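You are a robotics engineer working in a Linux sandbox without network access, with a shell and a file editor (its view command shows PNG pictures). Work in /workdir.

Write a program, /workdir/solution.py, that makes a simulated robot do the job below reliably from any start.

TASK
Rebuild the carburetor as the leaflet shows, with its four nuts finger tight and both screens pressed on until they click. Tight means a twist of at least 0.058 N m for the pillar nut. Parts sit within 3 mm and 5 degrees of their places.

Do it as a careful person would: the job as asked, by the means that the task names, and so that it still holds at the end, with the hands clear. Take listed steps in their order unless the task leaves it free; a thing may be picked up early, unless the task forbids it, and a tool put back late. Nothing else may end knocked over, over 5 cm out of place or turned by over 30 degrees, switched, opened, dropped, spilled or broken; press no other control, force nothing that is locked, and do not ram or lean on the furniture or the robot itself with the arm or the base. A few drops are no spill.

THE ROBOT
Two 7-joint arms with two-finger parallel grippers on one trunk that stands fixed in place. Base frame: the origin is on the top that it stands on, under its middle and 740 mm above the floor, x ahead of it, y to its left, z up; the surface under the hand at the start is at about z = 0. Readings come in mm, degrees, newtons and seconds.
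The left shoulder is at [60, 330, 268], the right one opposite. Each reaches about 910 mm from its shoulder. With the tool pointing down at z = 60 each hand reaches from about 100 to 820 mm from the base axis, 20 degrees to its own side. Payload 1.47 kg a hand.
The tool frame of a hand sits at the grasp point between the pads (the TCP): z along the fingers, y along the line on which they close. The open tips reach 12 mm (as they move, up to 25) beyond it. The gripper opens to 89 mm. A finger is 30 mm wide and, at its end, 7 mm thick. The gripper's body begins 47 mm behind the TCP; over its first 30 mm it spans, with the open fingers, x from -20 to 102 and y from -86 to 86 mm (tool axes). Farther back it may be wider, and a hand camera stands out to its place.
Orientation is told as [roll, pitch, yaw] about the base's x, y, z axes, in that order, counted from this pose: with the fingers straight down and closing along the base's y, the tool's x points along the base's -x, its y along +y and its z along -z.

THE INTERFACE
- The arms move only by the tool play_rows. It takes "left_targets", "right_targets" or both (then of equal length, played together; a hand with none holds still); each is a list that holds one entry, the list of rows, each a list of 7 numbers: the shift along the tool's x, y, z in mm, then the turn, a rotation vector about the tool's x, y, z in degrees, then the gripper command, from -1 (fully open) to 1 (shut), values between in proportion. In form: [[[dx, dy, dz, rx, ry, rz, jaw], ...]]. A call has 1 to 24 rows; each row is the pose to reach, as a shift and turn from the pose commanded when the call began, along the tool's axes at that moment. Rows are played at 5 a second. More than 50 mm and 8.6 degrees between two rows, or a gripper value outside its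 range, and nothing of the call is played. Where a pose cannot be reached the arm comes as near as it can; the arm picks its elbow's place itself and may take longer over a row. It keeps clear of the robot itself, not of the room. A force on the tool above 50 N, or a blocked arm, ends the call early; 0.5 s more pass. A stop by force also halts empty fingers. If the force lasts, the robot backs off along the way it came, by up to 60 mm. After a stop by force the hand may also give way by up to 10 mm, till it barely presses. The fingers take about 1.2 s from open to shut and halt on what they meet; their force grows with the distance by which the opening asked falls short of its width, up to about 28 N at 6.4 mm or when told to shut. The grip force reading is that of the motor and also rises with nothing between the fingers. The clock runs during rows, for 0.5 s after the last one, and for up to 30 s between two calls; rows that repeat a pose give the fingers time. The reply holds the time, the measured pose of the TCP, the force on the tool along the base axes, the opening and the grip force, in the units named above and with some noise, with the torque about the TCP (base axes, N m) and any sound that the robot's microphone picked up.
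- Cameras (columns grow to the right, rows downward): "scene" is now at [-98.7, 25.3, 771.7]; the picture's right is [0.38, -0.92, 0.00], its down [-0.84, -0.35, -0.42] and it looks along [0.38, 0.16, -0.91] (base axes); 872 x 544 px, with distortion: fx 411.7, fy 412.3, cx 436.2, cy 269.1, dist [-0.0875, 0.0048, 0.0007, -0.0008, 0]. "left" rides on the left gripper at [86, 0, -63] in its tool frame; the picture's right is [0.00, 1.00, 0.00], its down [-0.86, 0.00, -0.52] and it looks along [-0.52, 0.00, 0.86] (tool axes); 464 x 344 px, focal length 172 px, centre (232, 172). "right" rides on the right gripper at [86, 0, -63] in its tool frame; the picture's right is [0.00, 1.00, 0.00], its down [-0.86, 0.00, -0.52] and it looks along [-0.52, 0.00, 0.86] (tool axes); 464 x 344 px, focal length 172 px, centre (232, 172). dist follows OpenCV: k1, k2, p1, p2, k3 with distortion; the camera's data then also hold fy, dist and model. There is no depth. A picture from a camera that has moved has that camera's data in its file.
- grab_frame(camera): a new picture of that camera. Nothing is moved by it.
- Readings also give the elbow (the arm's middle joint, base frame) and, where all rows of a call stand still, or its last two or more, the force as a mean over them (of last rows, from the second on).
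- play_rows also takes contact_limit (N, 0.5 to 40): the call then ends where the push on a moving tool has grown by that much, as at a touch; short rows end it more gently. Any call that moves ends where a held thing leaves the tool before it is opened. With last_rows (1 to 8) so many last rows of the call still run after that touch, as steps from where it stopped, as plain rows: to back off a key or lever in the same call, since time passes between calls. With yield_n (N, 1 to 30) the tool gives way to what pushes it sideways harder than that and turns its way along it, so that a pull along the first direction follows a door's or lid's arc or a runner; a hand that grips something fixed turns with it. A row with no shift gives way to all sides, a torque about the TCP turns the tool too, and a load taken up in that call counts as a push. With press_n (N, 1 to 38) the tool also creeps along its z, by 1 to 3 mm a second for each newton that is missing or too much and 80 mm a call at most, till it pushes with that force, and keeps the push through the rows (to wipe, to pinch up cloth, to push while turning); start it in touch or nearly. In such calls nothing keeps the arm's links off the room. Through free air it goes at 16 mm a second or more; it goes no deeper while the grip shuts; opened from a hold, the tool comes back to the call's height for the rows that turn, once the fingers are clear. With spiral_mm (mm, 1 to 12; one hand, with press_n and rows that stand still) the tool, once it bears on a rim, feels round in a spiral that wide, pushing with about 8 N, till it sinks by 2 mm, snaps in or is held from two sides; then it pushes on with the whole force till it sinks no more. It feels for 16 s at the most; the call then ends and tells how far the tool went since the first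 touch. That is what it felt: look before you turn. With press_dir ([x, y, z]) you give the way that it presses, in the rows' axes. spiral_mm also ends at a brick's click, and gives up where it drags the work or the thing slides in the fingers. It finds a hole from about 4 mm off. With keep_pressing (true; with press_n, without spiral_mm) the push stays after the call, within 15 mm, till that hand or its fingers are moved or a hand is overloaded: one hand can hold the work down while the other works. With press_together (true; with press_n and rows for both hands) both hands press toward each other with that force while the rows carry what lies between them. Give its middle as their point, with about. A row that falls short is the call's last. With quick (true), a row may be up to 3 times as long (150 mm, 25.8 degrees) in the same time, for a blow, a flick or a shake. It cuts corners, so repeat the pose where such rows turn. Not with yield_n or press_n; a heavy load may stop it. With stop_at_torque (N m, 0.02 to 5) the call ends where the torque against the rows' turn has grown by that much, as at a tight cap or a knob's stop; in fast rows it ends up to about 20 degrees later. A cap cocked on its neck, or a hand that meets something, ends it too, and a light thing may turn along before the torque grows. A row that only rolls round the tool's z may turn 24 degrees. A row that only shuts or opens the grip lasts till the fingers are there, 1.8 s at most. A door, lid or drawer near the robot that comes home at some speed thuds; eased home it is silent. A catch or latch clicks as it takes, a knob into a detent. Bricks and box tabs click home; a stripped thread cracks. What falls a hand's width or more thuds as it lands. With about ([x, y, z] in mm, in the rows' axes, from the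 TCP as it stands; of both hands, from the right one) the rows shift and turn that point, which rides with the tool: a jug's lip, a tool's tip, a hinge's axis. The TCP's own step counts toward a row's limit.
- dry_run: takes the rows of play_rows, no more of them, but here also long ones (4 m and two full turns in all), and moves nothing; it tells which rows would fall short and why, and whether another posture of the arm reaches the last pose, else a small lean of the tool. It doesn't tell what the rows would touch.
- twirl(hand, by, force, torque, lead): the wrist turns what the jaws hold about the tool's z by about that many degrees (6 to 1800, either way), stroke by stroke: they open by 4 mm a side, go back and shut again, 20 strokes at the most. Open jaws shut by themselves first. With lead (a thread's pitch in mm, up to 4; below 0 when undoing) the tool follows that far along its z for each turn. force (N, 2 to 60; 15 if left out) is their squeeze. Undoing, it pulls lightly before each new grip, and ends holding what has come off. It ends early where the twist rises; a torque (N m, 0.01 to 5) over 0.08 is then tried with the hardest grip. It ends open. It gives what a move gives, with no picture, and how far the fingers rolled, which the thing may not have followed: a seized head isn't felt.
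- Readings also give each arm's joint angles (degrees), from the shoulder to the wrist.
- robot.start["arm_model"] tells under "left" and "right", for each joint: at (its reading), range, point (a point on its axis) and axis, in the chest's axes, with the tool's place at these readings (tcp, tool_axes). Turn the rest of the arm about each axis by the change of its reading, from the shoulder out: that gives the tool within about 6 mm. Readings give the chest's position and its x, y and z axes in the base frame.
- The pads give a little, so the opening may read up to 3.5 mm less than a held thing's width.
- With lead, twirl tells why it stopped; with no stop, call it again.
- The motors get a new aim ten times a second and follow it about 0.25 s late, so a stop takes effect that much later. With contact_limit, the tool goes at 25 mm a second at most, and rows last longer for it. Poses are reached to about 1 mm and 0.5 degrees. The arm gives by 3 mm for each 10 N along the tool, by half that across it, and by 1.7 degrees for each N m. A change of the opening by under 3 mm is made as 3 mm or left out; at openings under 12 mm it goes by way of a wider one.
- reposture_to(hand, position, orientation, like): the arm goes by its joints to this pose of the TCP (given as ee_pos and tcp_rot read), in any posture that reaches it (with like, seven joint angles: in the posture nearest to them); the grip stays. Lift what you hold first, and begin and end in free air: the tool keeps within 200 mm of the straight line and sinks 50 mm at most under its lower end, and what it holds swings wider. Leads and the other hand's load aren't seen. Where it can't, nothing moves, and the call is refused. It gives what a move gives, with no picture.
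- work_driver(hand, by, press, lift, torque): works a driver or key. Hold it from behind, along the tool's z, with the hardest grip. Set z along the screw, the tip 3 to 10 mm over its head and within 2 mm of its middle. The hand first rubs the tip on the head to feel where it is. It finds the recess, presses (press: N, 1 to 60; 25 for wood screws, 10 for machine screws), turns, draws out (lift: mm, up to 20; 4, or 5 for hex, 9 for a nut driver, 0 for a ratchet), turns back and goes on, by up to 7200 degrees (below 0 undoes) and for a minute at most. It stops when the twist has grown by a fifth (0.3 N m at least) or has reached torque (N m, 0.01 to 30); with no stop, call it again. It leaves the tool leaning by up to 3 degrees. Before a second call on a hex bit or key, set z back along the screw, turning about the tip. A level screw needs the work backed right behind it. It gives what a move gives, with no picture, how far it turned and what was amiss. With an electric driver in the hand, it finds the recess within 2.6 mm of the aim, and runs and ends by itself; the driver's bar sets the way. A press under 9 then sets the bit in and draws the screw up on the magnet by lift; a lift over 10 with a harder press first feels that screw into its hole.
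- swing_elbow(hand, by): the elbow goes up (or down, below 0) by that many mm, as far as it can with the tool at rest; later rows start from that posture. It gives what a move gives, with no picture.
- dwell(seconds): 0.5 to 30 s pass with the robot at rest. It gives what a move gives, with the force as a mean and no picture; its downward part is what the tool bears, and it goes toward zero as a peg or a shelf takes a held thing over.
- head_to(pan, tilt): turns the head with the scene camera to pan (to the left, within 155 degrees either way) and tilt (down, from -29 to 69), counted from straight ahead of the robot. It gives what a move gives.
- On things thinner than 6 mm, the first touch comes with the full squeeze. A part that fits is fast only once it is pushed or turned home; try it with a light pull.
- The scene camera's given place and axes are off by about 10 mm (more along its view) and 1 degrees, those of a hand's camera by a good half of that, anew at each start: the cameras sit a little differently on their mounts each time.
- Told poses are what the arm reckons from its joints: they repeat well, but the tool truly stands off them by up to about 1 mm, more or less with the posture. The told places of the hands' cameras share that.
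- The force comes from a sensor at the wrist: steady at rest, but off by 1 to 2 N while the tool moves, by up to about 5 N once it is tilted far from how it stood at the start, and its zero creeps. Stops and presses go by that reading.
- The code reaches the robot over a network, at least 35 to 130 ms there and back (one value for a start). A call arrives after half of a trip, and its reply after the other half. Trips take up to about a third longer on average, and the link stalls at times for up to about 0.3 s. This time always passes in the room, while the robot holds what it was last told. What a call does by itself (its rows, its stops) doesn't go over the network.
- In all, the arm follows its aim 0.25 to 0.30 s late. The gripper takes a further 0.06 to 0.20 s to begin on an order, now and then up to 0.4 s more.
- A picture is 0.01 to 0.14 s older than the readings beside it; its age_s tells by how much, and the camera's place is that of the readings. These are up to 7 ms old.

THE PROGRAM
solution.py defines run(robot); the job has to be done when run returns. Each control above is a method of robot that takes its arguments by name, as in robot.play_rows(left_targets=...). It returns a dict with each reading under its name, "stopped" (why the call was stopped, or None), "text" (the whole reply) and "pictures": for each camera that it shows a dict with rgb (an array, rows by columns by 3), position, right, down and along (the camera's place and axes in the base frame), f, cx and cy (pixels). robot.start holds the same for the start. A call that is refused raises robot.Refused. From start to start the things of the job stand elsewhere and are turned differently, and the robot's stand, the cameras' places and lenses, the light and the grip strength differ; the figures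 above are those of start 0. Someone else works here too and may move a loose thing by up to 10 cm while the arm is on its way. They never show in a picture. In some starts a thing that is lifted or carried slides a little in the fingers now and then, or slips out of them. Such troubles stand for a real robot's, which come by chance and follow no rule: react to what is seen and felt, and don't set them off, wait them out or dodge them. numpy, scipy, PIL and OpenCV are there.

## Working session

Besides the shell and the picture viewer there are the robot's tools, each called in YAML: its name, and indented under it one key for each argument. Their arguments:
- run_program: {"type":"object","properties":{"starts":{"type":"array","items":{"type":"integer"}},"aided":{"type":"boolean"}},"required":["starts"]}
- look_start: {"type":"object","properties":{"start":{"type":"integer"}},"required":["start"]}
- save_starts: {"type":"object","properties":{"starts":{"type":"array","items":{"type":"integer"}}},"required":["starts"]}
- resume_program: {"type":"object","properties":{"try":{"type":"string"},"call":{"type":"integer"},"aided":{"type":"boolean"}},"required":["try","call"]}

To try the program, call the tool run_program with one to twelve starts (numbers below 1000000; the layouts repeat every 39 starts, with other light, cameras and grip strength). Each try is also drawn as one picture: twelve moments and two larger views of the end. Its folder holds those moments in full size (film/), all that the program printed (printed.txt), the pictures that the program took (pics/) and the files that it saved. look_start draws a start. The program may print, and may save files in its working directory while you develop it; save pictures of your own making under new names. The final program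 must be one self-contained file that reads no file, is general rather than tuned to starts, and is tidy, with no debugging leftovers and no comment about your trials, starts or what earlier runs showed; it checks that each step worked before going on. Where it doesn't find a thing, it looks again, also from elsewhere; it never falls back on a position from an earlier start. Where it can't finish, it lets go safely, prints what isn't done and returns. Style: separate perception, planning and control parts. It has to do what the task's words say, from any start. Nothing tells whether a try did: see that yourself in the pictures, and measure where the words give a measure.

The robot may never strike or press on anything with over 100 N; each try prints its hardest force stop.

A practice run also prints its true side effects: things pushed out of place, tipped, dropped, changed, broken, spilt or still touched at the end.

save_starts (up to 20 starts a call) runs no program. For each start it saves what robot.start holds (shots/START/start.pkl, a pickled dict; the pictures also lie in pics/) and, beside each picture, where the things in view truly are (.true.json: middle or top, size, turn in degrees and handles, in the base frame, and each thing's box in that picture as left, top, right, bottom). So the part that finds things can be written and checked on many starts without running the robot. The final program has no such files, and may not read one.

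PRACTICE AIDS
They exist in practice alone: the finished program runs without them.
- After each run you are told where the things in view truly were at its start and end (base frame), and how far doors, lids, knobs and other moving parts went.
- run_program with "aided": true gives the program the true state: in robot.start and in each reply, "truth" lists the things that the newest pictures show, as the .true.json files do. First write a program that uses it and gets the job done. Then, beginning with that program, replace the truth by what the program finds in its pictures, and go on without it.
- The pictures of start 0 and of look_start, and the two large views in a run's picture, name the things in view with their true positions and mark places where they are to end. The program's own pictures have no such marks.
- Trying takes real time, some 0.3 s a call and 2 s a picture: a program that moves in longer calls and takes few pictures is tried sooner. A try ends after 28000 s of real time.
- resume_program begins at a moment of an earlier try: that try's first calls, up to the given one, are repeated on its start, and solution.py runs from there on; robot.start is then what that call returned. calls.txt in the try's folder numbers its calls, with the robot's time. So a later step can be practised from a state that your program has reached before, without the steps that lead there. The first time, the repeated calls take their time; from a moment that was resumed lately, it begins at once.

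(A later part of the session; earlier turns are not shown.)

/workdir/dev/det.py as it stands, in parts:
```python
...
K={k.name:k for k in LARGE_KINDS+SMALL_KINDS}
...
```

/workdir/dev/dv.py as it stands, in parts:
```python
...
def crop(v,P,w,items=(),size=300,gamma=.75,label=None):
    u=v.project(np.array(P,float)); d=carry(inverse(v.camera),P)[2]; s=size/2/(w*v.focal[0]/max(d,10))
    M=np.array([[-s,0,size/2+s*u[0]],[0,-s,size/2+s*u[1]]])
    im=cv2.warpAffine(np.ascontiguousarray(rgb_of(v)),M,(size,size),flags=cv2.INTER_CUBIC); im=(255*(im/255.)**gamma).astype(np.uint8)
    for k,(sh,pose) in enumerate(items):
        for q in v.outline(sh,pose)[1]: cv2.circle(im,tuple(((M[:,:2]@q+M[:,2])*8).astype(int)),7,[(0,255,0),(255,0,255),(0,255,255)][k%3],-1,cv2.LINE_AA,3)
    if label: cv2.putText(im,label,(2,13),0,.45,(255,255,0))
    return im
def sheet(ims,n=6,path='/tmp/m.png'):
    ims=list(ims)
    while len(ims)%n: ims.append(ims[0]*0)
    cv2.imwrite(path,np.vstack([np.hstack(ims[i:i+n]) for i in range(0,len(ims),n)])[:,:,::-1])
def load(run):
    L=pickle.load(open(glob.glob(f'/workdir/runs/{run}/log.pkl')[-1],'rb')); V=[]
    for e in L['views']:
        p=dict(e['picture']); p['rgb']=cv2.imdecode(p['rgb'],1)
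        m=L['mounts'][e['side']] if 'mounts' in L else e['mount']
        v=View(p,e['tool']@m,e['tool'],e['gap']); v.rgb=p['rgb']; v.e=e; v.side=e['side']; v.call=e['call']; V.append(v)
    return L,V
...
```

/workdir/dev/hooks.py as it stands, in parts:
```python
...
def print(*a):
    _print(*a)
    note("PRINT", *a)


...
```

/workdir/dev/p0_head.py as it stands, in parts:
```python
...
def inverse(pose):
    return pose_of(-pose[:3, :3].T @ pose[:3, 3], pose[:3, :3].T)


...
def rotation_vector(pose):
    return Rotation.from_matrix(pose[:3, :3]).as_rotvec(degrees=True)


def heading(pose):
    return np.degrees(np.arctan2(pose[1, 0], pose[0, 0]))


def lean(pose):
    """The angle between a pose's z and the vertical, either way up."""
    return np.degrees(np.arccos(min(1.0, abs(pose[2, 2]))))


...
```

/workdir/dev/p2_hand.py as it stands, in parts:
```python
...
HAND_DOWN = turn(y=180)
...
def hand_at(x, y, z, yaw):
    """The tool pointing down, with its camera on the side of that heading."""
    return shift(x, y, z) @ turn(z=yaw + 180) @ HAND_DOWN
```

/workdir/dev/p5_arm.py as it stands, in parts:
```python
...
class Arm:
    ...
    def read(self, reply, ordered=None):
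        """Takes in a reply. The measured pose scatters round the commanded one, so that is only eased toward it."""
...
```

View /workdir/runs/022_start1/film.png

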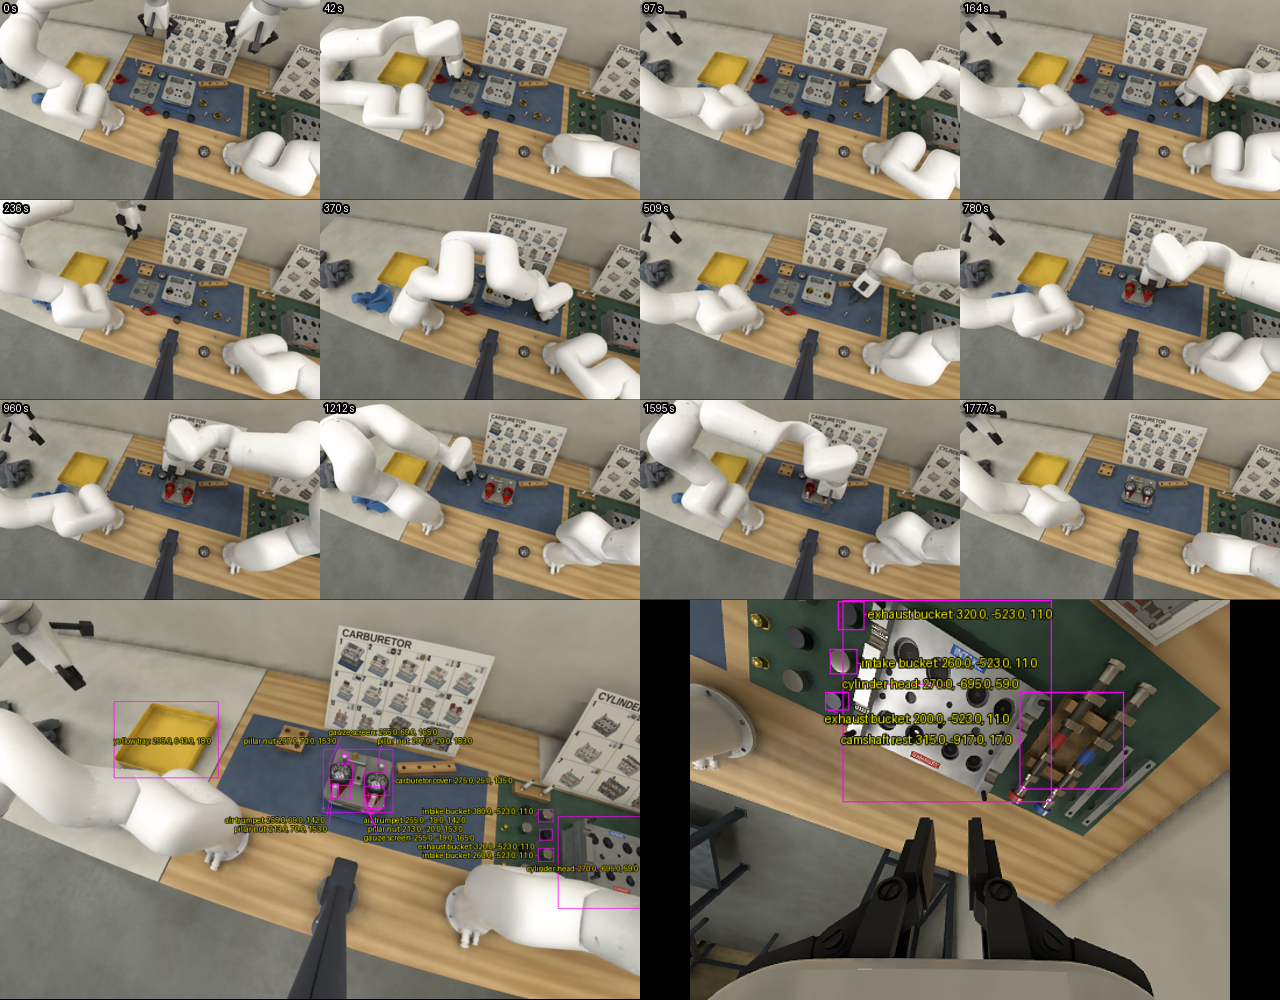

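```bash
cd /workdir/runs; sed -n 1,200p 022_start1/notes.txt | cut -c1-170 | grep -v "twirl" | head -150
```

```text
[11 24s] calibrated left 5 0.95 [254.4   24.24] -0.14 9
[42 79s] calibrated right 5 0.94 [254.51  25.23] 0.17 9
[60 107s] found 22
[61 107s] PLAN choke tube [164.  57.] right 5.47 1.88 lean 14 14 lead [ 0.  0. 30.] gap 50.5 to [ 320. -210.    0.]
[63 134s]  seen [-0.03  1.01  0.  ] 0.0 0.75
[66 140s]  gripped 36.8 27.4 [-0.6  0.   0.2] [-0.2  -0.19  0.26]
[70 152s]  put down [-0.12  0.71 -0.46] [-0.9  0.1  0.7]
[73 155s] PLAN choke tube [ 319. -209.] right 4.45 0.0 lean 0 0 lead [ 0.  0. 28.] gap 50.5 to [254.  70. 106.]
[75 159s]  seen [-0.53  0.72  0.  ] 0.0 0.88
[78 164s]  gripped 38.0 27.9 [-0.4 -0.2  0.4] [ 0.14  0.04 -0.12]
[81 170s]  held [ 0.23  0.18 -0.02] [ 0.   -0.01  0.  ] 0.64 38.0
[81 170s]  site [-0.24 -0.01 -0.52] 0.95
[84 175s]  lowered True [0. 0.] [-0.09  0.56 -1.96] [-0.4 -0.8  0.9]
[85 176s]  lowered True [0. 0.] [-0.09  0.56 -1.96] [-0.3 -0.7  1. ]
[87 179s]  lowered True [1.2 0. ] [ 1.01 -0.04 -1.46] [-0.5 -0.3  0.7]
[88 181s]  lowered True [1.2 0. ] [ 0.74 -0.24 -1.76] [-0.8  0.1  0.2]
[90 185s]  lowered False [-1.2  0. ] [ -0.53  -0.39 -11.56] [-0.3 -0.4 -0.1]
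[92 188s]  sunk? 5.2
[95 190s] PLAN choke tube [183. -74.] right 4.66 1.67 lean 14 14 lead [ 0.  0. 30.] gap 50.5 to [ 320. -210.    0.]
[98 205s]  seen [-5.37 -6.15  0.  ] 0.0 0.11
[98 205s] PRINT Setback: the choke tube isn't where it was.
[98 205s] SETBACK [174.2 -74.2  66.9] 50.8
[108 229s]   suspects choke tube [(np.float64(0.88), array([153.,  -5.]))]
[117 249s]   recognise choke tube [152.88  -5.17] 3 [(np.float64(0.75), 0), (np.float64(0.47), 90), (np.float64(0.45), 90)]
[117 249s] FOUND choke tube [151.85  -5.6   12.53] 0 0.75
[118 249s] PLAN choke tube [152.  -6.] right 5.69 2.18 lean 14 14 lead [-5. -5. 30.] gap 50.5 to [ 320. -210.    0.]
[122 274s]  seen [1.37 1.53 0.  ] 0.0 0.76
[125 279s]  gripped 37.5 27.8 [-0.7  0.1  0.4] [-0.14  0.16  0.27]
[129 291s]  put down [-0.21 -0.09  0.1 ] [-0.2  0.2  0.2]
[132 294s] PLAN choke tube [ 319. -210.] right 4.43 0.0 lean 0 0 lead [ 0.  0. 28.] gap 50.5 to [255. -20. 106.]
[134 298s]  seen [-0.59  0.97  0.  ] 0.0 0.86
[137 303s]  gripped 37.5 27.7 [-0.4  0.   0.5] [-0.02  0.09 -0.52]
[140 308s]  held [ 0.34  0.14 -0.14] [-0.    0.03  0.  ] 0.64 37.5
[140 308s]  site [-0.13  0.21  0.01] 0.93
[143 314s]  lowered False [0. 0.] [  0.02  -0.14 -10.97] [-0.4  0.  -0.2]
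[145 317s]  sunk? 5.0
[148 318s]   dry run: right hand would fall short: row 7, 8, 9, 18, 19, 20, 21, 22 (row 7: joint 2, 7 at its end (1 is at the shoulder); short by 3.0 mm and 37.0 degrees;
[149 318s]   dry run: right hand would fall short: row 7, 8, 9 (row 7: joint 2, 7 at its end (1 is at the shoulder); short by 3.0 mm and 37.0 degrees; another posture of 
[150 318s]   dry run: right hand would fall short: row 7, 8, 9, 16, 17, 18, 19, 20, 21 (row 7: joint 2, 7 at its end (1 is at the shoulder); short by 3.0 mm and 51.0 degr
[151 318s]   dry run: right hand would fall short: row 7, 8, 9 (row 7: joint 2, 7 at its end (1 is at the shoulder); short by 3.0 mm and 51.0 degrees; another posture of 
[153 326s]   dry run: left hand would fall short: row 15, 16, 17, 18, 19, 20, 21, 22, 23, 24 (row 15: the arm would meet the robot's body; short by 4.0 mm and 73.0 degree
[155 326s] PLAN booster venturi [ 287. -120.] left 7.15 0.77 lean 0 0 lead [ 0.  0. 26.] gap 50.5 to [254.  70. 108.]
[159 338s]  seen [-0.47 -1.08  0.  ] -0.46 0.89
[162 343s]  gripped 36.8 27.8 [0.1 0.1 0.2] [-0.21 -0.5   0.23]
[165 350s]  held [0.29 0.09 0.04] [-0.    0.08 -0.37] 0.8 36.8
[165 350s]  site [ 0.19 -0.57  0.08] 0.93
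[168 356s]  lowered False [0. 0.] [ -0.1    0.12 -10.97] [ 0.1  0.4 -0.6]
[170 358s]  sunk? 4.8
[172 360s]   seated [-0.98 -0.02 -0.81] -0.36 0.86
[173 360s] PLAN booster venturi [ 236. -207.] left 7.53 2.92 lean 0 0 lead [ 0.  0. 26.] gap 50.5 to [255. -20. 108.]
[175 364s]  seen [-0.69 -1.61  0.  ] -0.22 0.87
[178 370s]  gripped 36.8 27.2 [0.1 0.3 0.1] [-0.11  0.06 -0.08]
[181 375s]  held [ 0.22  0.08 -0.01] [ 0.    0.07 -0.19] 0.77 36.8
[181 375s]  site [ 0.31 -0.59  0.21] 0.93
[184 381s]  lowered False [0. 0.] [  0.44  -0.35 -10.34] [ 0.1  0.2 -0.4]
[186 383s]  sunk? 4.8
[188 385s]   seated [-1.18 -0.11 -0.78] 0.38 0.84
[189 385s] PLAN emulsion tube [406. -91.] left 10.04 0.01 lean 0 0 lead [ 0.  0. 30.] gap 23.0 to [271.  36.  88.]
[191 391s]  seen [ 0.45 -2.53  0.  ] 0.0 0.61
[194 396s]  gripped 10.0 27.9 [-0.1  0.   0. ] [0.31 0.64 0.02]
[198 403s]  held [-0.11  0.05 -0.01] [-0.    0.01  0.  ] 0.4 10.0
[198 403s]  site [ 0.33 -1.29  0.37] 0.93
[201 411s]  lowered False [0. 0.] [  0.29  -0.4  -30.16] [-0.1  0.3 -0.2]
[203 413s]  sunk? 4.5
[206 415s] PLAN emulsion tube [ 421. -135.] left 11.33 0.0 lean 0 0 lead [ 0.  0. 30.] gap 23.0 to [272.  15.  88.]
[209 421s]  seen [ 0.21 -2.8   0.  ] 0.0 0.52
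[212 426s]  gripped 10.5 27.9 [0.  0.2 0.2] [-0.11  0.67 -0.26]
[216 433s]  held [-0.17  0.09 -0.  ] [ 0. -0. -0.] 0.7 10.5
[216 433s]  site [-0.12 -1.2   0.26] 0.95
[219 441s]  lowered False [0. 0.] [  0.39  -0.38 -29.87] [-0.1  0.   0. ]
[221 443s]  sunk? 5.0
[224 445s] PLAN idle jet [ 360. -127.] left 8.4 0.06 lean 0 0 lead [ 0.  0. 27.] gap 21.0 to [240.  36. 104.]
[226 452s]  seen [ 0.26 -1.01  0.  ] 0.0 0.67
[229 458s]  gripped 8.0 27.5 [0.  0.1 0.1] [ 0.09  0.19 -0.  ]
[232 463s]  held [-0.09  0.03 -0.  ] [-0.    0.01  0.  ] 0.44 8.0
[232 463s]  site [-0.09 -0.4   0.18] 0.91
[235 469s]  lowered False [0. 0.] [  0.18  -0.25 -14.3 ] [0.  0.  0.3]
[237 471s]  sunk? 4.5
[241 482s] PLAN idle jet [ 123. -218.] right 5.65 1.12 lean 28 28 lead [ 0.  0. 33.] gap 21 to [ 295. -160.    0.]
[243 487s]  seen [-1.52 -2.    0.  ] 0.0 0.51
[246 493s]  gripped 8.0 28.2 [-0.1 -0.1 -0.4] [-0.81 -0.33 -0.42]
[250 504s]  put down [ 0.05  0.42 -0.91] [ 0.2 -0.3  0.5]
[253 508s] PLAN idle jet [ 295. -159.] right 9.72 0.0 lean 0 0 lead [ 0.  0. 27.] gap 21.0 to [241.  15. 104.]
[255 512s]  seen [ 2.51 -1.14  0.  ] 0.0 0.53
[258 518s]  gripped 8.0 28.0 [-0.1  0.  -0.6] [-0.08 -0.31  0.68]
[261 523s]  held [ 0.08 -0.17  0.  ] [0. 0. 0.] 0.04 8.0
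[261 523s]  site [-0.39  0.14 -0.17] 0.91
[264 529s]  lowered False [0. 0.] [  0.03  -0.24 -14.63] [-0.2 -0.2 -0.7]
[266 531s]  sunk? 4.5
[269 533s] PLAN float [383.  37.] right 4.49 1.3 lean 14 14 lead [ 0.  0. 41.] gap 79 to [ 320. -185.    0.]
[272 544s]  seen [-0.79  1.04  0.  ] 0.87 0.8
[275 551s]  gripped 66.0 27.1 [-0.1 -0.2 -0.1] [ 0.18 -0.01 -0.14]
[278 559s]  put down [-0.04  0.08 -0.03] [-0.3 -0.2  0.2]
[281 562s] PLAN float [ 319. -185.] right 7.17 0.0 lean 0 0 lead [ 0.  0. 34.] gap 41.0 to [325.  48. 106.]
[283 566s]  seen [ 0.83 -0.79  0.  ] -0.37 0.88
[286 572s]  gripped 28.0 27.8 [-0.3 -0.1 -0.1] [ 0.3   0.09 -0.4 ]
[289 578s]  held [-0.65  0.17  0.01] [0.   0.02 0.07] 0.86 28.0
[289 578s]  site [-0.05  0.16  0.14] 0.81
[292 583s]  lowered False [0. 0.] [  0.01  -0.16 -12.35] [-0.2 -0.3 -0.4]
[294 586s]  sunk? 5.2
[296 588s]   seated [-0.9  -0.08  0.51] 1.56 0.74
[297 588s] PLAN pump spring [ 234. -146.] right 5.81 0.5 lean 0 0 lead [ 0.  0. 24.] gap 28.0 to [327. -20. 109.]
[299 593s]  seen [-0.38 -0.61  0.  ] 0.0 0.61
[302 598s]  gripped 15.2 28.1 [-0.4 -0.3  0. ] [-0.85  0.59  0.24]
[305 603s]  held [-0.45  0.23 -0.03] [-0.   -0.01  0.  ] 0.3 15.2
[305 603s]  site [ 0.12  0.39 -0.09] 0.91
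[308 609s]  lowered False [0. 0.] [-0.14 -0.43 -8.43] [-0.5 -0.3 -0.2]
[310 611s]  sunk? 4.7
[312 613s]   seated [0. 0. 0.] 0.0 0.0
[313 613s] PLAN pump plunger [ 232. -269.] right 3.5 0.95 lean 28 28 lead [ 0.  0. 32.] gap 23.6 to [ 320. -210.    0.]
[315 620s]  seen [-0.63 -0.1   0.  ] 0.0 0.7
[318 626s]  gripped 10.8 27.6 [-0.3 -0.2 -0.4] [ 0.42 -0.42  0.18]
[322 636s]  put down [-0.17  0.23 -0.66] [-0.3  0.   0.1]
[325 639s] PLAN pump plunger [ 319. -210.] right 4.81 0.0 lean 0 0 lead [ 0.  0. 24.] gap 23.6 to [327. -20.  94.]
[327 644s]  seen [-0.52  0.62  0.  ] 0.0 0.78
[330 649s]  gripped 10.8 27.1 [-0.5 -0.2 -0.4] [ 0.08 -0.17 -0.39]
[333 654s]  held [0.13 0.32 0.07] [-0.   -0.07  0.  ] 0.47 10.8
[333 654s]  site [ 0.01 -0.41 -0.06] 0.88
[336 661s]  lowered True [0. 0.] [ -0.29   0.18 -24.31] [-0.4 -0.3  0.2]
[340 664s]   dry run: right hand would fall short: row 10, 11, 12, 13, 14, 15, 16, 17, 18, 19, 20, 21, 22, 23, 24 (row 10: joint 7 at its end (1 is at the shoulder); shor
[341 664s]   dry run: right hand would fall short: row 10, 11 (row 10: joint 7 at its end (1 is at the shoulder); short by 9.0 mm and 76.0 degrees; another posture of the
[342 664s] PLAN cover [256. 221.] right 3.44 1.29 lean 0 0 lead [ 0.  0. 27.] gap 35.0 to [255.  25. 118.]
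[345 670s]  seen [-0.27  0.52  0.  ] 0.06 0.97
[348 675s]  gripped 22.0 27.7 [-0.3 -1.5  0.5] [-0.14  0.07  0.19]
[351 680s]  held [0.1  0.08 0.19] [0.   0.17 0.06] 0.77 22.0
[351 680s]  site [ 0.44  0.15 -0.05] 0.94
[354 688s]  lowered True [0. 0.] [-0.42  0.25 -0.04] [ 0.  -0.1 -1.3]
[357 691s]   seated [-0.25  0.04  0.09] 0.1 0.71
[357 691s]  cover offset [-0.24  0.04  0.03] 0.09
[359 697s]   dry run: left hand would fall short: row 19, 20, 21, 22, 23, 24 (row 19: the arm would meet the robot's body; short by 16.0 mm and 141.0 degrees; another pos
[361 697s]   dry run: left hand would fall short: row 18, 19, 20, 21, 22, 23, 24 (row 18: the arm would meet the robot's body; short by 14.0 mm and 130.0 degrees; another
[363 697s]   dry run: left hand would fall short: row 16, 17, 18, 19, 20, 21, 22, 23, 24 (row 16: the arm would meet the robot's body; short by 13.0 mm and 127.0 degrees;
[365 697s]   dry run: left hand would fall short: row 15, 16, 17, 18, 19, 20, 21, 22, 23, 24 (row 15: the arm would meet the robot's body; short by 12.0 mm and 121.0 degr
[367 697s] PLAN trumpet [301. 388.] left 2.76 0.69 lean 0 0 lead [ 0.  0. 28.] gap 61.5 to [254.  70. 124.]
[370 706s]  seen [0.58 1.03 0.  ] 0.48 0.87
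[373 712s]  gripped 48.0 27.3 [0.1 0.  0.6] [-0.64  0.17  0.2 ]
[377 719s]  held [ 0.06 -0.02  0.1 ] [-0.    0.07  0.35] 0.76 48.0
[377 719s]  site [ 0.55 -0.25 -0.18] 0.87
[380 725s]  lowered False [0. 0.] [ 0.17 -0.36  5.92] [-1.3  0.8  4.5]
[383 728s]   seated [-0.01  0.3   0.15] 0.22 0.75
[385 733s] PLAN trumpet [158. 160.] right 8.89 5.93 lean 0 0 lead [ 0.  0. 28.] gap 61.5 to [255. -20. 124.]
[389 759s]  seen [-0.54 -0.32  0.  ] -0.36 0.79
[392 765s]  gripped 48.0 27.3 [-0.1  0.1  0.5] [-0.51  0.48  0.19]
[398 780s]  held [-0.25  0.05 -0.  ] [-0.    0.02  0.21] 0.83 48.0
[398 780s]  site [ 0.24  0.23 -0.06] 0.44
[401 786s]  lowered False [0. 0.] [0.33 0.27 5.61] [-0.2 -0.1  2.4]
[404 789s]   seated [-0.17 -0.09  0.05] -0.15 0.85
[405 789s] PLAN pillar nut [433. -19.] right 0.26 0.0 lean 0 0 lead [ 0.  0. 28.] gap 25.0 to [296.  70. 134.]
[407 793s]  seen [ 0.36 -0.22  0.  ] 2.94 0.47
[410 798s]  gripped 12.0 27.7 [-0.4  0.  -0.2] [-0.21 -0.09 -0.39]
```

```bash
cd /workdir/runs; sed -n 592,622p 022_start1/calls.txt | cut -c1-200; echo; grep -n -B32 "doesn't go in" 022_start0/notes.txt | cut -c1-130; echo;  grep -n -B42 "doesn't go in" 022_start11/notes.txt | cut -c1-130
```

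```text
592 1698.5 s dry_run
593 1698.7 s dry_run
594 1701.2 s play_rows
595 1701.2 s grab_frame
596 1702.7 s play_rows
597 1705.3 s play_rows
598 1707.3 s play_rows
599 1708.5 s play_rows
600 1710.4 s play_rows
601 1712.5 s play_rows
602 1714.9 s play_rows
603 1715.0 s grab_frame
604 1716.7 s play_rows
605 1716.8 s grab_frame
606 1720.7 s play_rows
607 1724.5 s play_rows
608 1724.6 s grab_frame
609 1727.8 s play_rows
610 1727.8 s grab_frame
611 1730.5 s play_rows
612 1730.6 s grab_frame
613 1732.6 s dry_run
614 1732.7 s dry_run
615 1732.9 s dry_run
616 1737.6 s play_rows
617 1739.4 s play_rows
618 1739.5 s grab_frame
619 1740.9 s play_rows
620 1743.6 s play_rows
621 1744.8 s play_rows
622 1746.6 s play_rows

28-[118 241s]  lowered True [1.2 0. ] [ 1.12 -0.5  -1.26] [-0.5  0.6  0.5]
29-[119 242s]  lowered True [1.2 0. ] [ 1.52 -0.3  -1.26] [-0.2  0.7  0.7]
30-[121 246s]  lowered True [-1.2  0. ] [-0.75  0.37 -3.17] [-0.4  0.6  0.6]
31-[122 247s]  lowered True [-1.2  0. ] [-0.85  0.37 -3.17] [-0.4  0.4  0.7]
32-[124 251s]  lowered True [0.6  1.04] [-0.31  0.24 -2.86] [-0.4  0.3  0.2]
33-[125 252s]  lowered True [0.6  1.04] [-0.01  0.24 -2.86] [-0.4  0.4  0.1]
34-[127 255s]  lowered True [-0.6  -1.04] [-0.21 -0.46 -2.36] [-0.1  1.2  0.2]
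35-[128 257s]  lowered True [-0.6  -1.04] [-0.21 -0.36 -2.56] [-0.2  0.9  0.3]
36-[130 260s]  lowered True [-0.6   1.04] [-0.88  0.44 -3.56] [-0.6  0.2  0.5]
37-[131 262s]  lowered True [-0.6   1.04] [-0.81  0.44 -3.56] [-0.3  0.4  0.6]
38-[133 265s]  lowered True [ 0.6  -1.04] [ 0.39 -0.86 -1.86] [-0.7  1.6  1. ]
39-[134 266s]  lowered True [ 0.6  -1.04] [ 0.39 -0.66 -2.06] [-0.5  1.5  0.3]
40-[136 270s]  lowered True [2.22 0.6 ] [ 3.06  0.4  -1.66] [-0.5  1.2  0.6]
41-[137 271s]  lowered True [2.22 0.6 ] [ 3.06  0.4  -1.66] [-0.5  1.6  0.8]
42-[139 274s]  lowered True [1.45 1.79] [ 0.35  1.2  -2.26] [-1.  -0.4  0.6]
43-[140 276s]  lowered True [1.45 1.79] [ 0.35  0.8  -2.66] [-0.7 -0.8  0.8]
44-[142 279s]  lowered True [0.12 2.3 ] [-0.01  1.6  -1.96] [ 0.  -1.4  0.8]
45-[143 281s]  lowered True [0.12 2.3 ] [ 0.49  1.71 -1.86] [-1.6 -2.5  1.9]
46-[145 284s]  lowered True [-1.25  1.93] [-0.48  1.7  -2.16] [ 0.5 -1.5  1.1]
47-[146 286s]  lowered True [-1.25  1.93] [-1.18  1.6  -2.66] [-0.1 -1.9  1.3]
48-[148 290s]  lowered True [-2.15  0.82] [-1.98  0.73 -4.56] [-0.3 -2.4 -0.5]
49-[149 291s]  lowered True [-2.15  0.82] [-2.01  0.63 -4.76] [-1.7 -2.2  1.2]
50-[151 295s]  lowered True [-2.22 -0.6 ] [-2.65  0.83 -5.56] [-0.9 -0.3  0.6]
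51-[152 297s]  lowered True [-2.22 -0.6 ] [-2.65  0.93 -5.56] [-1.   0.1  1.1]
52-[154 300s]  lowered True [-1.45 -1.79] [-0.91 -0.09 -3.46] [0.1 1.1 0.6]
53-[155 302s]  lowered True [-1.45 -1.79] [-1.01 -0.36 -3.26] [0.  0.9 0.5]
54-[157 305s]  lowered True [-0.12 -2.3 ] [ 0.29 -2.2  -1.46] [-0.2  1.3  0.5]
55-[158 306s]  lowered True [-0.12 -2.3 ] [ 0.25 -2.1  -1.57] [-0.2  1.1  0.4]
56-[160 309s]  lowered True [ 1.25 -1.93] [ 1.12 -2.73 -1.06] [-0.1  1.2  0.7]
57-[161 311s]  lowered True [ 1.25 -1.93] [ 1.22 -2.63 -1.26] [-0.3  1.2  0.5]
58-[163 314s]  lowered True [ 2.15 -0.82] [ 2.12 -0.83 -2.26] [-0.2  0.6  0.2]
59-[164 315s]  lowered True [ 2.15 -0.82] [ 2.02 -0.73 -2.46] [-0.5  0.7  0.3]
60:[164 315s] PRINT Setback: the choke tube doesn't go in.

124-[328 550s] PLAN trumpet [468. 774.] left 0.36 0.0 lean 0 0 lead [ 0.  0. 28.] gap 61.5 to [305. 380. 124.]
125-[330 556s]  seen [ 0.37 -0.03  0.  ] -0.03 0.85
126-[333 561s]  gripped 48.1 26.1 [-0.3  0.   0.2] [-0.7   0.25  0.12]
127-[337 570s]  held [ 0.26 -0.35 -0.01] [-0.    0.01  0.01] 0.22 48.1
128-[337 570s]  site [-0.22  0.03 -0.11] 0.68
129-[340 574s]  lowered True [0. 0.] [ 0.72  0.15 10.23] [-0.5  0.2  0.6]
130-[341 576s]  lowered True [0. 0.] [ 0.92  0.35 10.23] [-0.1  0.1  0.5]
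131-[343 580s]  lowered True [1.2 0. ] [ 0.56  0.22 10.43] [-0.6  0.4  0.5]
132-[344 581s]  lowered True [1.2 0. ] [ 0.62  0.25 10.43] [-0.7  0.3  0.4]
133-[346 585s]  lowered True [-1.2  0. ] [-0.09  0.25 10.33] [ 1.7  3.  -1.4]
134-[347 586s]  lowered True [-1.2  0. ] [-0.29  0.25 10.23] [-0.1  0.5  0.6]
135-[349 590s]  lowered True [0.6  1.04] [ 0.45  0.52 10.33] [ 0.2  0.3 -0.1]
136-[350 592s]  lowered True [0.6  1.04] [ 0.15  0.52 10.23] [-0.2  0.   0.5]
137-[352 596s]  lowered True [-0.6  -1.04] [-0.15 -0.08 10.33] [ 1.7  3.1 -0.4]
138-[353 597s]  lowered True [-0.6  -1.04] [-0.15 -0.08 10.13] [ 1.6  3.2 -0.2]
139-[355 601s]  lowered True [-0.6   1.04] [-0.73  0.15 10.53] [0.8 0.8 0.4]
140-[356 602s]  lowered True [-0.6   1.04] [-0.43  0.28 10.23] [ 0.7  1.2 -0.2]
141-[358 606s]  lowered True [ 0.6  -1.04] [-0.07 -0.14 10.24] [1.4 2.9 0.4]
142-[359 608s]  lowered True [ 0.6  -1.04] [-0.12 -0.14 10.24] [ 1.8  3.2 -0.1]
143-[361 612s]  lowered True [2.22 0.6 ] [ 0.93 -0.11 10.23] [-1.4  1.1 -0.1]
144-[362 613s]  lowered True [2.22 0.6 ] [ 0.93 -0.11 10.23] [-1.2  0.8  0.1]
145-[364 617s]  lowered True [1.45 1.79] [ 1.56  1.08 10.53] [-0.9 -0.6  0.2]
146-[365 618s]  lowered True [1.45 1.79] [ 1.53  1.18 10.23] [-0.8 -0.1  0.2]
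147-[367 622s]  lowered True [0.12 2.3 ] [ 0.97  1.69 10.23] [-1.1 -0.4  0.5]
148-[368 623s]  lowered True [0.12 2.3 ] [ 0.97  1.79 10.33] [-0.8 -0.8  0.6]
149-[370 627s]  lowered True [-1.25  1.93] [-0.06  1.6  10.33] [ 1.4 -2.5 -0.3]
150-[371 629s]  lowered True [-1.25  1.93] [ 0.05  1.73 10.33] [ 1.4 -2.   0.4]
151-[373 633s]  lowered True [-2.15  0.82] [-0.69  1.2  10.44] [ 3.9 -1.4 -1.2]
152-[374 634s]  lowered True [-2.15  0.82] [-0.58  1.36 10.44] [ 3.7 -0.1 -1.1]
153-[376 638s]  lowered True [-2.22 -0.6 ] [-1.49  0.07 11.34] [0.4 0.1 0.5]
154-[377 640s]  lowered True [-2.22 -0.6 ] [-0.59  0.77  9.74] [-0.1  0.2  0. ]
155-[378 642s]  lowered True [-2.22 -0.6 ] [-0.45  0.44  9.64] [0.4 0.6 0.2]
156-[380 645s]  lowered True [-1.45 -1.79] [-1.46 -1.51 11.93] [0.7 1.5 0.1]
157-[381 647s]  lowered True [-1.45 -1.79] [-1.51 -1.39 11.84] [0.1 0.9 0.4]
158-[383 650s]  lowered True [-0.12 -2.3 ] [-1.16 -1.98 12.33] [-0.7  2.   0.8]
159-[384 652s]  lowered True [-0.12 -2.3 ] [-1.08 -2.   12.24] [0.  0.9 0.1]
160-[386 655s]  lowered True [ 1.25 -1.93] [-0.16 -1.88 17.23] [-3.1  2.2  1.4]
161-[388 657s]  lowered True [ 2.15 -0.82] [ 0.16 -1.26 16.22] [-3.8  0.8  0.2]
162-[389 659s]  lowered True [ 2.15 -0.82] [ 0.31 -1.42 13.43] [-3.3  1.6  0.4]
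163-[390 660s]  lowered True [ 2.15 -0.82] [ 0.23 -1.14 11.83] [-3.9  1.   0.2]
164-[391 661s]  lowered True [ 2.15 -0.82] [ 0.4  -1.05 10.63] [-3.6  2.5  1.2]
165-[392 662s]  lowered True [ 2.15 -0.82] [ 0.67 -0.89 10.33] [-3.7  3.1  1. ]
166:[392 662s] PRINT Setback: the trumpet doesn't go in.
```

```bash
cd /workdir/runs; for s in 16 18; do grep -B19 -A8 "screwed home" 022_start$s/notes.txt | cut -c1-150; echo; done; grep -A12 -m1 "pressed" 022_start16/notes.txt | cut -c1-260
```

```text
[387 1038s]  nut proud -1.0 [-0.3 -0.5  0.8]
[389 1040s] PLAN pillar nut [375. 552.] left 3.33 0.0 lean 0 0 lead [ 0.  0. 28.] gap 25.0 to [263. 370. 134.]
[392 1047s]  seen [ 0.12 -0.17  0.  ] -1.02 0.62
[395 1053s]  gripped 11.9 27.6 [ 0.  -0.2  0.5] [0.05 0.03 0.03]
[399 1060s]  held [-0.01 -0.03 -0.06] [-0.    0.07 -0.  ] 0.58 11.9
[399 1060s]  site [-0.12 -0.08  0.02] 0.49
[402 1065s]  lowered True [0. 0.] [ 0.44  0.02 16.29] [-0.5 -0.3  0.4]
[403 1129s]   twirl fingers rolled: 621.0 | strokes: 7
[403 1129s]  after twirl [-0.9  0.1 -3.1] -140.8 18.8 [ 152.5   60.5 -165.4  165.8   13.    73.3 -164.7]
[405 1194s]   twirl fingers rolled: 420.0 | strokes: 7
[405 1194s]  after twirl [-0.6  0.1 -3.1] -141.6 18.8 [ 141.4   63.7 -156.6  165.2   21.8   76.3 -174.4]
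[407 1260s]   twirl fingers rolled: 230.0 | strokes: 8
[407 1260s]  after twirl [-1.5  0.  -2.9] -131.7 18.8 [ 137.    65.3 -153.9  165.    25.2   78.2 -168.4]
[409 1327s]   twirl fingers rolled: 240.0 | strokes: 8
[409 1327s]  after twirl [ 0.4  1.3 -4.8] -132.5 18.8 [ 137.7   63.3 -154.6  164.7   24.3   77.2 -168.5]
[411 1395s]   twirl fingers rolled: 240.0 | strokes: 8
[411 1395s]  after twirl [-0.8  0.6 -2.5] -133.0 18.8 [ 139.4   63.  -155.9  164.5   22.8   77.2 -167.5]
[414 1398s]   seated [-0.44 -0.12  0.25] 0.0 0.64
[416 1402s]  nut proud 0.1 [-0.2 -0.2  0.2]
[417 1404s] PRINT Setback: a pillar nut isn't screwed home.
[417 1404s] SETBACK [263.2 368.9 227.7] 0.0
[422 1476s]   twirl fingers rolled: 240.0 | strokes: 8
[422 1476s]  after twirl [ 0.11 -0.11 -2.13] -0.5 18.8 [ 141.3   62.9 -155.6  164.9   21.5   76.1 -165.8]
[424 1540s]   twirl fingers rolled: 180.0 | strokes: 7 | stopped: the twist at the wrist rose to the torque asked for
[424 1540s]  after twirl [-0.29 -0.51 -3.33] 6.1 18.8 [ 144.7   62.4 -158.1  165.6   19.2   74.9 -156.6]
[426 1541s]   seated [-0.72 -0.48 -0.18] 0.0 0.72
[428 1545s]  nut proud -1.2 [ 0.2 -0.2  0. ]
[430 1547s] PLAN pillar nut [418. 248.] left 3.37 0.77 lean 14 14 lead [ 7. -0. 27.] gap 26.8 to [420. 140.   0.]

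[422 996s]   dry run: left hand would fall short: row 6, 7, 8, 9, 10, 11 (row 6: joint 7 at its end (1 is at the shoulder); short by 36.0 mm and 154.0
[423 996s] PLAN pillar nut [507. 704.] left 3.43 0.01 lean 0 0 lead [ 0.  0. 28.] gap 25.0 to [263. 370. 134.]
[426 1005s]  seen [ 0.18 -0.55  0.  ] -4.43 0.49
[429 1010s]  gripped 12.1 27.8 [0.5 0.3 0.5] [-0.08 -0.62 -0.36]
[433 1018s]  held [ 0.    0.11 -0.04] [-0.    0.06 -0.  ] 0.41 12.1
[433 1018s]  site [-0.12 -0.36 -0.22] 0.48
[436 1023s]  lowered True [0. 0.] [-0.34 -0.5  15.18] [0.2 0.1 0.7]
[437 1082s]   twirl fingers rolled: 271.0 | strokes: 9
[437 1082s]  after twirl [ 0.2  0.8 -2.2] -50.5 19.3 [ 139.4   63.1 -154.6  164.5   22.8   77.2 -174.6]
[439 1145s]   twirl fingers rolled: 240.0 | strokes: 8
[439 1145s]  after twirl [ 0.5  1.1 -2.2] -51.3 20.3 [ 142.4   62.  -156.9  164.7   20.5   76.  -173. ]
[441 1206s]   twirl fingers rolled: 350.0 | strokes: 7
[441 1206s]  after twirl [ 0.   0.9 -3.2] -52.3 20.9 [ 141.6   63.7 -156.3  165.4   21.7   76.1 -175. ]
[443 1269s]   twirl fingers rolled: 230.0 | strokes: 8
[443 1269s]  after twirl [-0.1  0.9 -3.4] -43.0 18.7 [ 141.5   64.3 -156.2  165.8   22.1   76.  -166. ]
[445 1331s]   twirl fingers rolled: 240.0 | strokes: 8
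[445 1331s]  after twirl [-0.5  0.6 -2.7] -43.9 18.7 [ 143.4   63.6 -157.8  165.8   20.6   75.6 -165.4]
[448 1334s]   seated [ 0.63 -0.33  0.1 ] 0.0 0.57
[450 1337s]  nut proud 1.0 [0.7 0.3 1.9]
[451 1339s] PRINT Setback: a pillar nut isn't screwed home.
[451 1339s] SETBACK [262.9 368.9 228.6] 0.0
[456 1413s]   twirl fingers rolled: 360.0 | strokes: 8
[456 1413s]  after twirl [-0.24 -0.13 -0.4 ] -1.1 18.4 [ 138.2   65.1 -153.8  164.9   24.2   77.7 -170.4]
[458 1478s]   twirl fingers rolled: 240.0 | strokes: 8
[458 1478s]  after twirl [-0.34 -0.03 -3.8 ] -1.7 21.6 [ 140.7   64.5 -155.3  165.8   22.8   76.2 -169.3]
[460 1534s]   twirl fingers rolled: 163.0 | strokes: 7 | stopped: the twist at the wrist rose to the torque asked for
[460 1534s]  after twirl [-0.44 -0.73 -3.8 ] 17.4 21.6 [ 141.    64.7 -155.1  165.8   22.6   76.2 -149.7]
[462 1536s]   seated [0.11 0.24 0.2 ] 0.0 0.22

[495 1942s]  pressed True 56.94 [-7.4 -0.3 21.1] snap
[497 1944s]   dry run: left hand would fall short: row 9 (row 9: the arm would meet the robot's body; short by 8.0 mm and 3.0 degrees; another posture of the arm reaches the last pose)
[498 1944s]   dry run: left hand would fall short: row 9 (row 9: the arm would meet the robot's body; short by 8.0 mm and 3.0 degrees; another posture of the arm reaches the last pose)
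[498 1944s] PRINT Setback: the screen can't be reached.
[498 1944s] SETBACK [305.4 370.2 224.9] 19.5
[510 1977s]   suspects screen [(np.float64(0.79), array([172., 315.]))]
[526 2002s]   recognise screen [172.43 315.41] 8 [(np.float64(0.8), 0)]
[526 2002s] FOUND screen [172.37 315.23   9.59] 0 0.77
[527 2002s]   dry run: left hand would fall short: row 5, 6, 7, 8, 9, 10, 11, 12, 13, 14, 15, 16, 17, 18, 19, 20, 21, 22, 23, 24 (row 5: joint 3 at its end (1 is at the shoulder); short by 9.0 mm and 25.0 degrees; another posture of the arm reaches the 
[528 2002s]   dry run: left hand would fall short: row 5, 6, 7, 8, 9, 10, 11 (row 5: joint 3 at its end (1 is at the shoulder); short by 9.0 mm and 25.0 degrees; another posture of the arm reaches the last pose)
[528 2002s] PRINT Setback: the screen can't be reached.
[528 2002s] SETBACK [199.9 255.2 185.1] 29.7
[539 2030s]   suspects screen [(np.float64(0.81), array([172., 315.]))]
```

```bash
cd /workdir/dev; sed -n 20,45p dv.py; sed -n 1,27p ../runs/022_start0/notes.txt | cut -c1-150; sed -n 60,75p ../runs/022_start0/notes.txt | cut -c1-150; cat > /tmp/b.py <<'EOF'
exec(open('det.py').read())
ims=[]
for run,calls in (('022_start11',(298,314,321,330,337,408)),('022_start0',(105,106,107,108,109,110,111,112,113,114))):
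    L,V=load(run)
    for v,l in zip(V,L['views']):
        if l['call'] in calls or (run=='022_start0' and 165<l['call']<185):
            if 'held' in l:
                P=v.tool@l['held']; k=K[l['kind']]
                ims.append(crop(v,P[:3,3]+[0,0,15],55,[(k.shape,P)],size=400,label=f"{run} {l['call']}"))
                print(run,l['call'],lean(v.tool),rotation_vector(v.tool@inverse(hand_at(0,0,0,heading(v.tool)))),l['posture'],rotation_vector(l['held']@HAND_DOWN), lean(P))
sheet(ims,3)
EOF
python3 - < /tmp/b.py
```

```text
    ims=list(ims)
    while len(ims)%n: ims.append(ims[0]*0)
    cv2.imwrite(path,np.vstack([np.hstack(ims[i:i+n]) for i in range(0,len(ims),n)])[:,:,::-1])
def load(run):
    L=pickle.load(open(glob.glob(f'/workdir/runs/{run}/log.pkl')[-1],'rb')); V=[]
    for e in L['views']:
        p=dict(e['picture']); p['rgb']=cv2.imdecode(p['rgb'],1)
        m=L['mounts'][e['side']] if 'mounts' in L else e['mount']
        v=View(p,e['tool']@m,e['tool'],e['gap']); v.rgb=p['rgb']; v.e=e; v.side=e['side']; v.call=e['call']; V.append(v)
    return L,V
def truth(s):
    T={}
    for c in ('scene','left','right'):
        for t in json.load(open(f'/workdir/shots/{s}/pics/000_{c}.true.json'))['things']: T[(t['name'],tuple(t['centre']))]=t
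    return list(T.values())
def best(V,P,n):
    sc=[]
    for v in V:
        c=carry(inverse(v.camera),P); sc.append(v.shows(np.array([P],float),25)[0]*(c[2]>10)*(v.camera[2,3]-P[2])/c[2]**3*((v.camera[2,3]-P[2])/np.linalg.norm(c))**2)
    return [V[i] for i in np.argsort(sc)[::-1][:n] if sc[i]>0]
[11 26s] calibrated left 5 0.92 [255.26  74.63] -0.01 11
[45 84s] calibrated right 5 0.95 [254.73  75.03] 0.02 8
[61 108s] found 21
[61 108s]   suspects pump spring [(np.float64(0.37), array([ 126., -155.])), (np.float64(0.29), array([385., 482.])), (np.float64(0.27), array([ 425.,
[67 149s]   recognise pump spring [ 126.1  -155.16] 2 [(np.float64(0.6), 0), (np.float64(0.34), 90), (np.float64(0.33), 90)]
[67 149s] FOUND pump spring [ 127.26 -154.62    9.81] 0 0.6
[68 149s]   dry run: left hand would fall short: row 10, 11, 12, 13, 14 (row 10: joint 7 at its end (1 is at the shoulder); short by 11.0 mm and 50.0 
[69 149s]   dry run: left hand would fall short: row 10, 11 (row 10: joint 7 at its end (1 is at the shoulder); short by 11.0 mm and 50.0 degrees; ano
[70 149s] PLAN choke tube [426.  13.] left 4.58 0.0 lean 0 0 lead [ 0.  0. 28.] gap 50.5 to [255. 120. 106.]
[73 157s]  seen [0.21 0.86 0.  ] 0.0 0.84
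[76 162s]  gripped 38.1 27.8 [0.3 0.1 0.9] [ 0.35  0.29 -0.  ]
[79 167s]  held [-0.5  -0.19 -0.18] [ 0.   -0.03 -0.  ] 0.68 38.1
[79 167s]  site [ 0.92 -0.61 -0.04] 0.79
[82 173s]  lowered False [0. 0.] [  0.18   0.41 -11.3 ] [ 0.   0.5 -0.1]
[84 175s]  sunk? 5.3
[87 177s]   dry run: left hand would fall short: row 20, 21, 22, 23, 24 (row 20: joint 7 at its end (1 is at the shoulder); short by 8.0 mm and 70.0 d
[89 177s] PLAN choke tube [87. 15.] left 6.81 2.45 lean 14 14 lead [ 0.  0. 32.] gap 50.5 to [ 320. -185.    0.]
[93 194s]  seen [-0.06  0.79  0.  ] 0.0 0.79
[96 199s]  gripped 38.1 27.7 [0.  0.2 1.1] [0.15 0.07 0.31]
[100 210s]  put down [-0.13 -0.78 -0.51] [0.1 0.6 0.6]
[103 213s] PLAN choke tube [ 320. -186.] left 4.44 0.0 lean 0 0 lead [ 0.  0. 28.] gap 50.5 to [255.  30. 106.]
[106 222s]  seen [ 0.9  -0.59  0.  ] 0.0 0.7
[109 226s]  gripped 38.1 27.7 [-0.1  0.2  0.6] [ 0.7  -0.37  0.28]
[112 232s]  held [ 0.2  -0.17  0.23] [-0.   -0.01  0.  ] 0.65 38.1
[112 232s]  site [ 1.   -0.61  0.03] 0.78
[115 236s]  lowered True [0. 0.] [-0.18  0.4  -2.46] [-0.5  0.2  0.4]
[116 238s]  lowered True [0. 0.] [-0.38  0.4  -2.66] [-0.2  0.8  0.4]
[164 315s] PRINT Setback: the choke tube doesn't go in.
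[164 315s] SETBACK [258.7  29.  153.3] 38.1
[167 323s]  put down [-0.27 -0.6   3.57] [ 0.1  0.5 -0.3]
[170 326s]   dry run: left hand would fall short: row 10, 11, 12, 13, 14, 15, 16, 17, 18, 19, 20, 21, 22, 23, 24 (row 10: joint 3, 7 at its end (1 is 
[171 326s]   dry run: left hand would fall short: row 10, 11 (row 10: joint 3, 7 at its end (1 is at the shoulder); short by 6.0 mm and 122.0 degrees;
[172 326s]   dry run: left hand would fall short: row 9, 10, 11, 12, 13, 14, 15, 16, 17, 18, 19, 20, 21, 22, 23, 24 (row 9: joint 3, 7 at its end (1 i
[173 326s]   dry run: left hand would fall short: row 9, 10, 11 (row 9: joint 3, 7 at its end (1 is at the shoulder); short by 1.0 mm and 121.0 degree
[174 326s]   dry run: left hand would fall short: row 9, 10, 11, 12, 13, 14, 15, 16, 17, 18, 19, 20, 21, 22, 23, 24 (row 9: joint 3, 7 at its end (1 i
[175 326s]   dry run: left hand would fall short: row 9, 10, 11 (row 9: joint 3, 7 at its end (1 is at the shoulder); short by 2.0 mm and 106.0 degree
[176 326s]   dry run: left hand would fall short: row 8, 9, 10, 11, 12, 13, 14, 15, 16, 17, 18, 19, 20, 21, 22, 23, 24 (row 8: joint 3, 7 at its end (
[177 326s]   dry run: left hand would fall short: row 8, 9, 10, 11 (row 8: joint 3, 7 at its end (1 is at the shoulder); short by 1.0 mm and 120.0 deg
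[178 326s] PLAN choke tube [ 319. -186.] left 4.67 0.0 lean 0 0 lead [ 0.  0. 28.] gap 50.5 to [255.  30. 106.]
[180 331s]  seen [1.71 0.3  0.  ] 0.0 0.7
[183 336s]  gripped 37.1 27.6 [-0.2  0.5  0.2] [-0.07  0.06  0.58]
[186 341s]  held [ 0.35 -0.02  0.14] [-0.   -0.02  0.  ] 0.63 37.1
[186 341s]  site [-1.69 -0.84 -0.4 ] 0.83
022_start11 321 0.3144529109724139 [ 0.21 -0.23 -0.  ] [-63.2 -42.9  30.1 154.   21.8  66.1  71. ] [  0.02  -0.27 120.07] 0.11163044403396312
022_start11 337 0.04984583880658291 [0.04 0.03 0.  ] [-48.6 -53.2  32.1 157.6  26.4  72.7  23.9] [-0.14 -0.04 60.03] 0.09655433579891469
022_start11 408 0.1051452389009874 [-0.04  0.1  -0.  ] [ -16.2  -45.2    4.2  159.2    3.3   66.1 -134.7] [   0.12    0.21 -120.12] 0.16038034535977336
022_start0 112 0.17854376951997764 [-0.1   0.15  0.  ] [ -85.4   22.5  144.   143.3  -15.5   56.3 -110.4] [ 0.  -0.1  0. ] 0.10957205072198402
```

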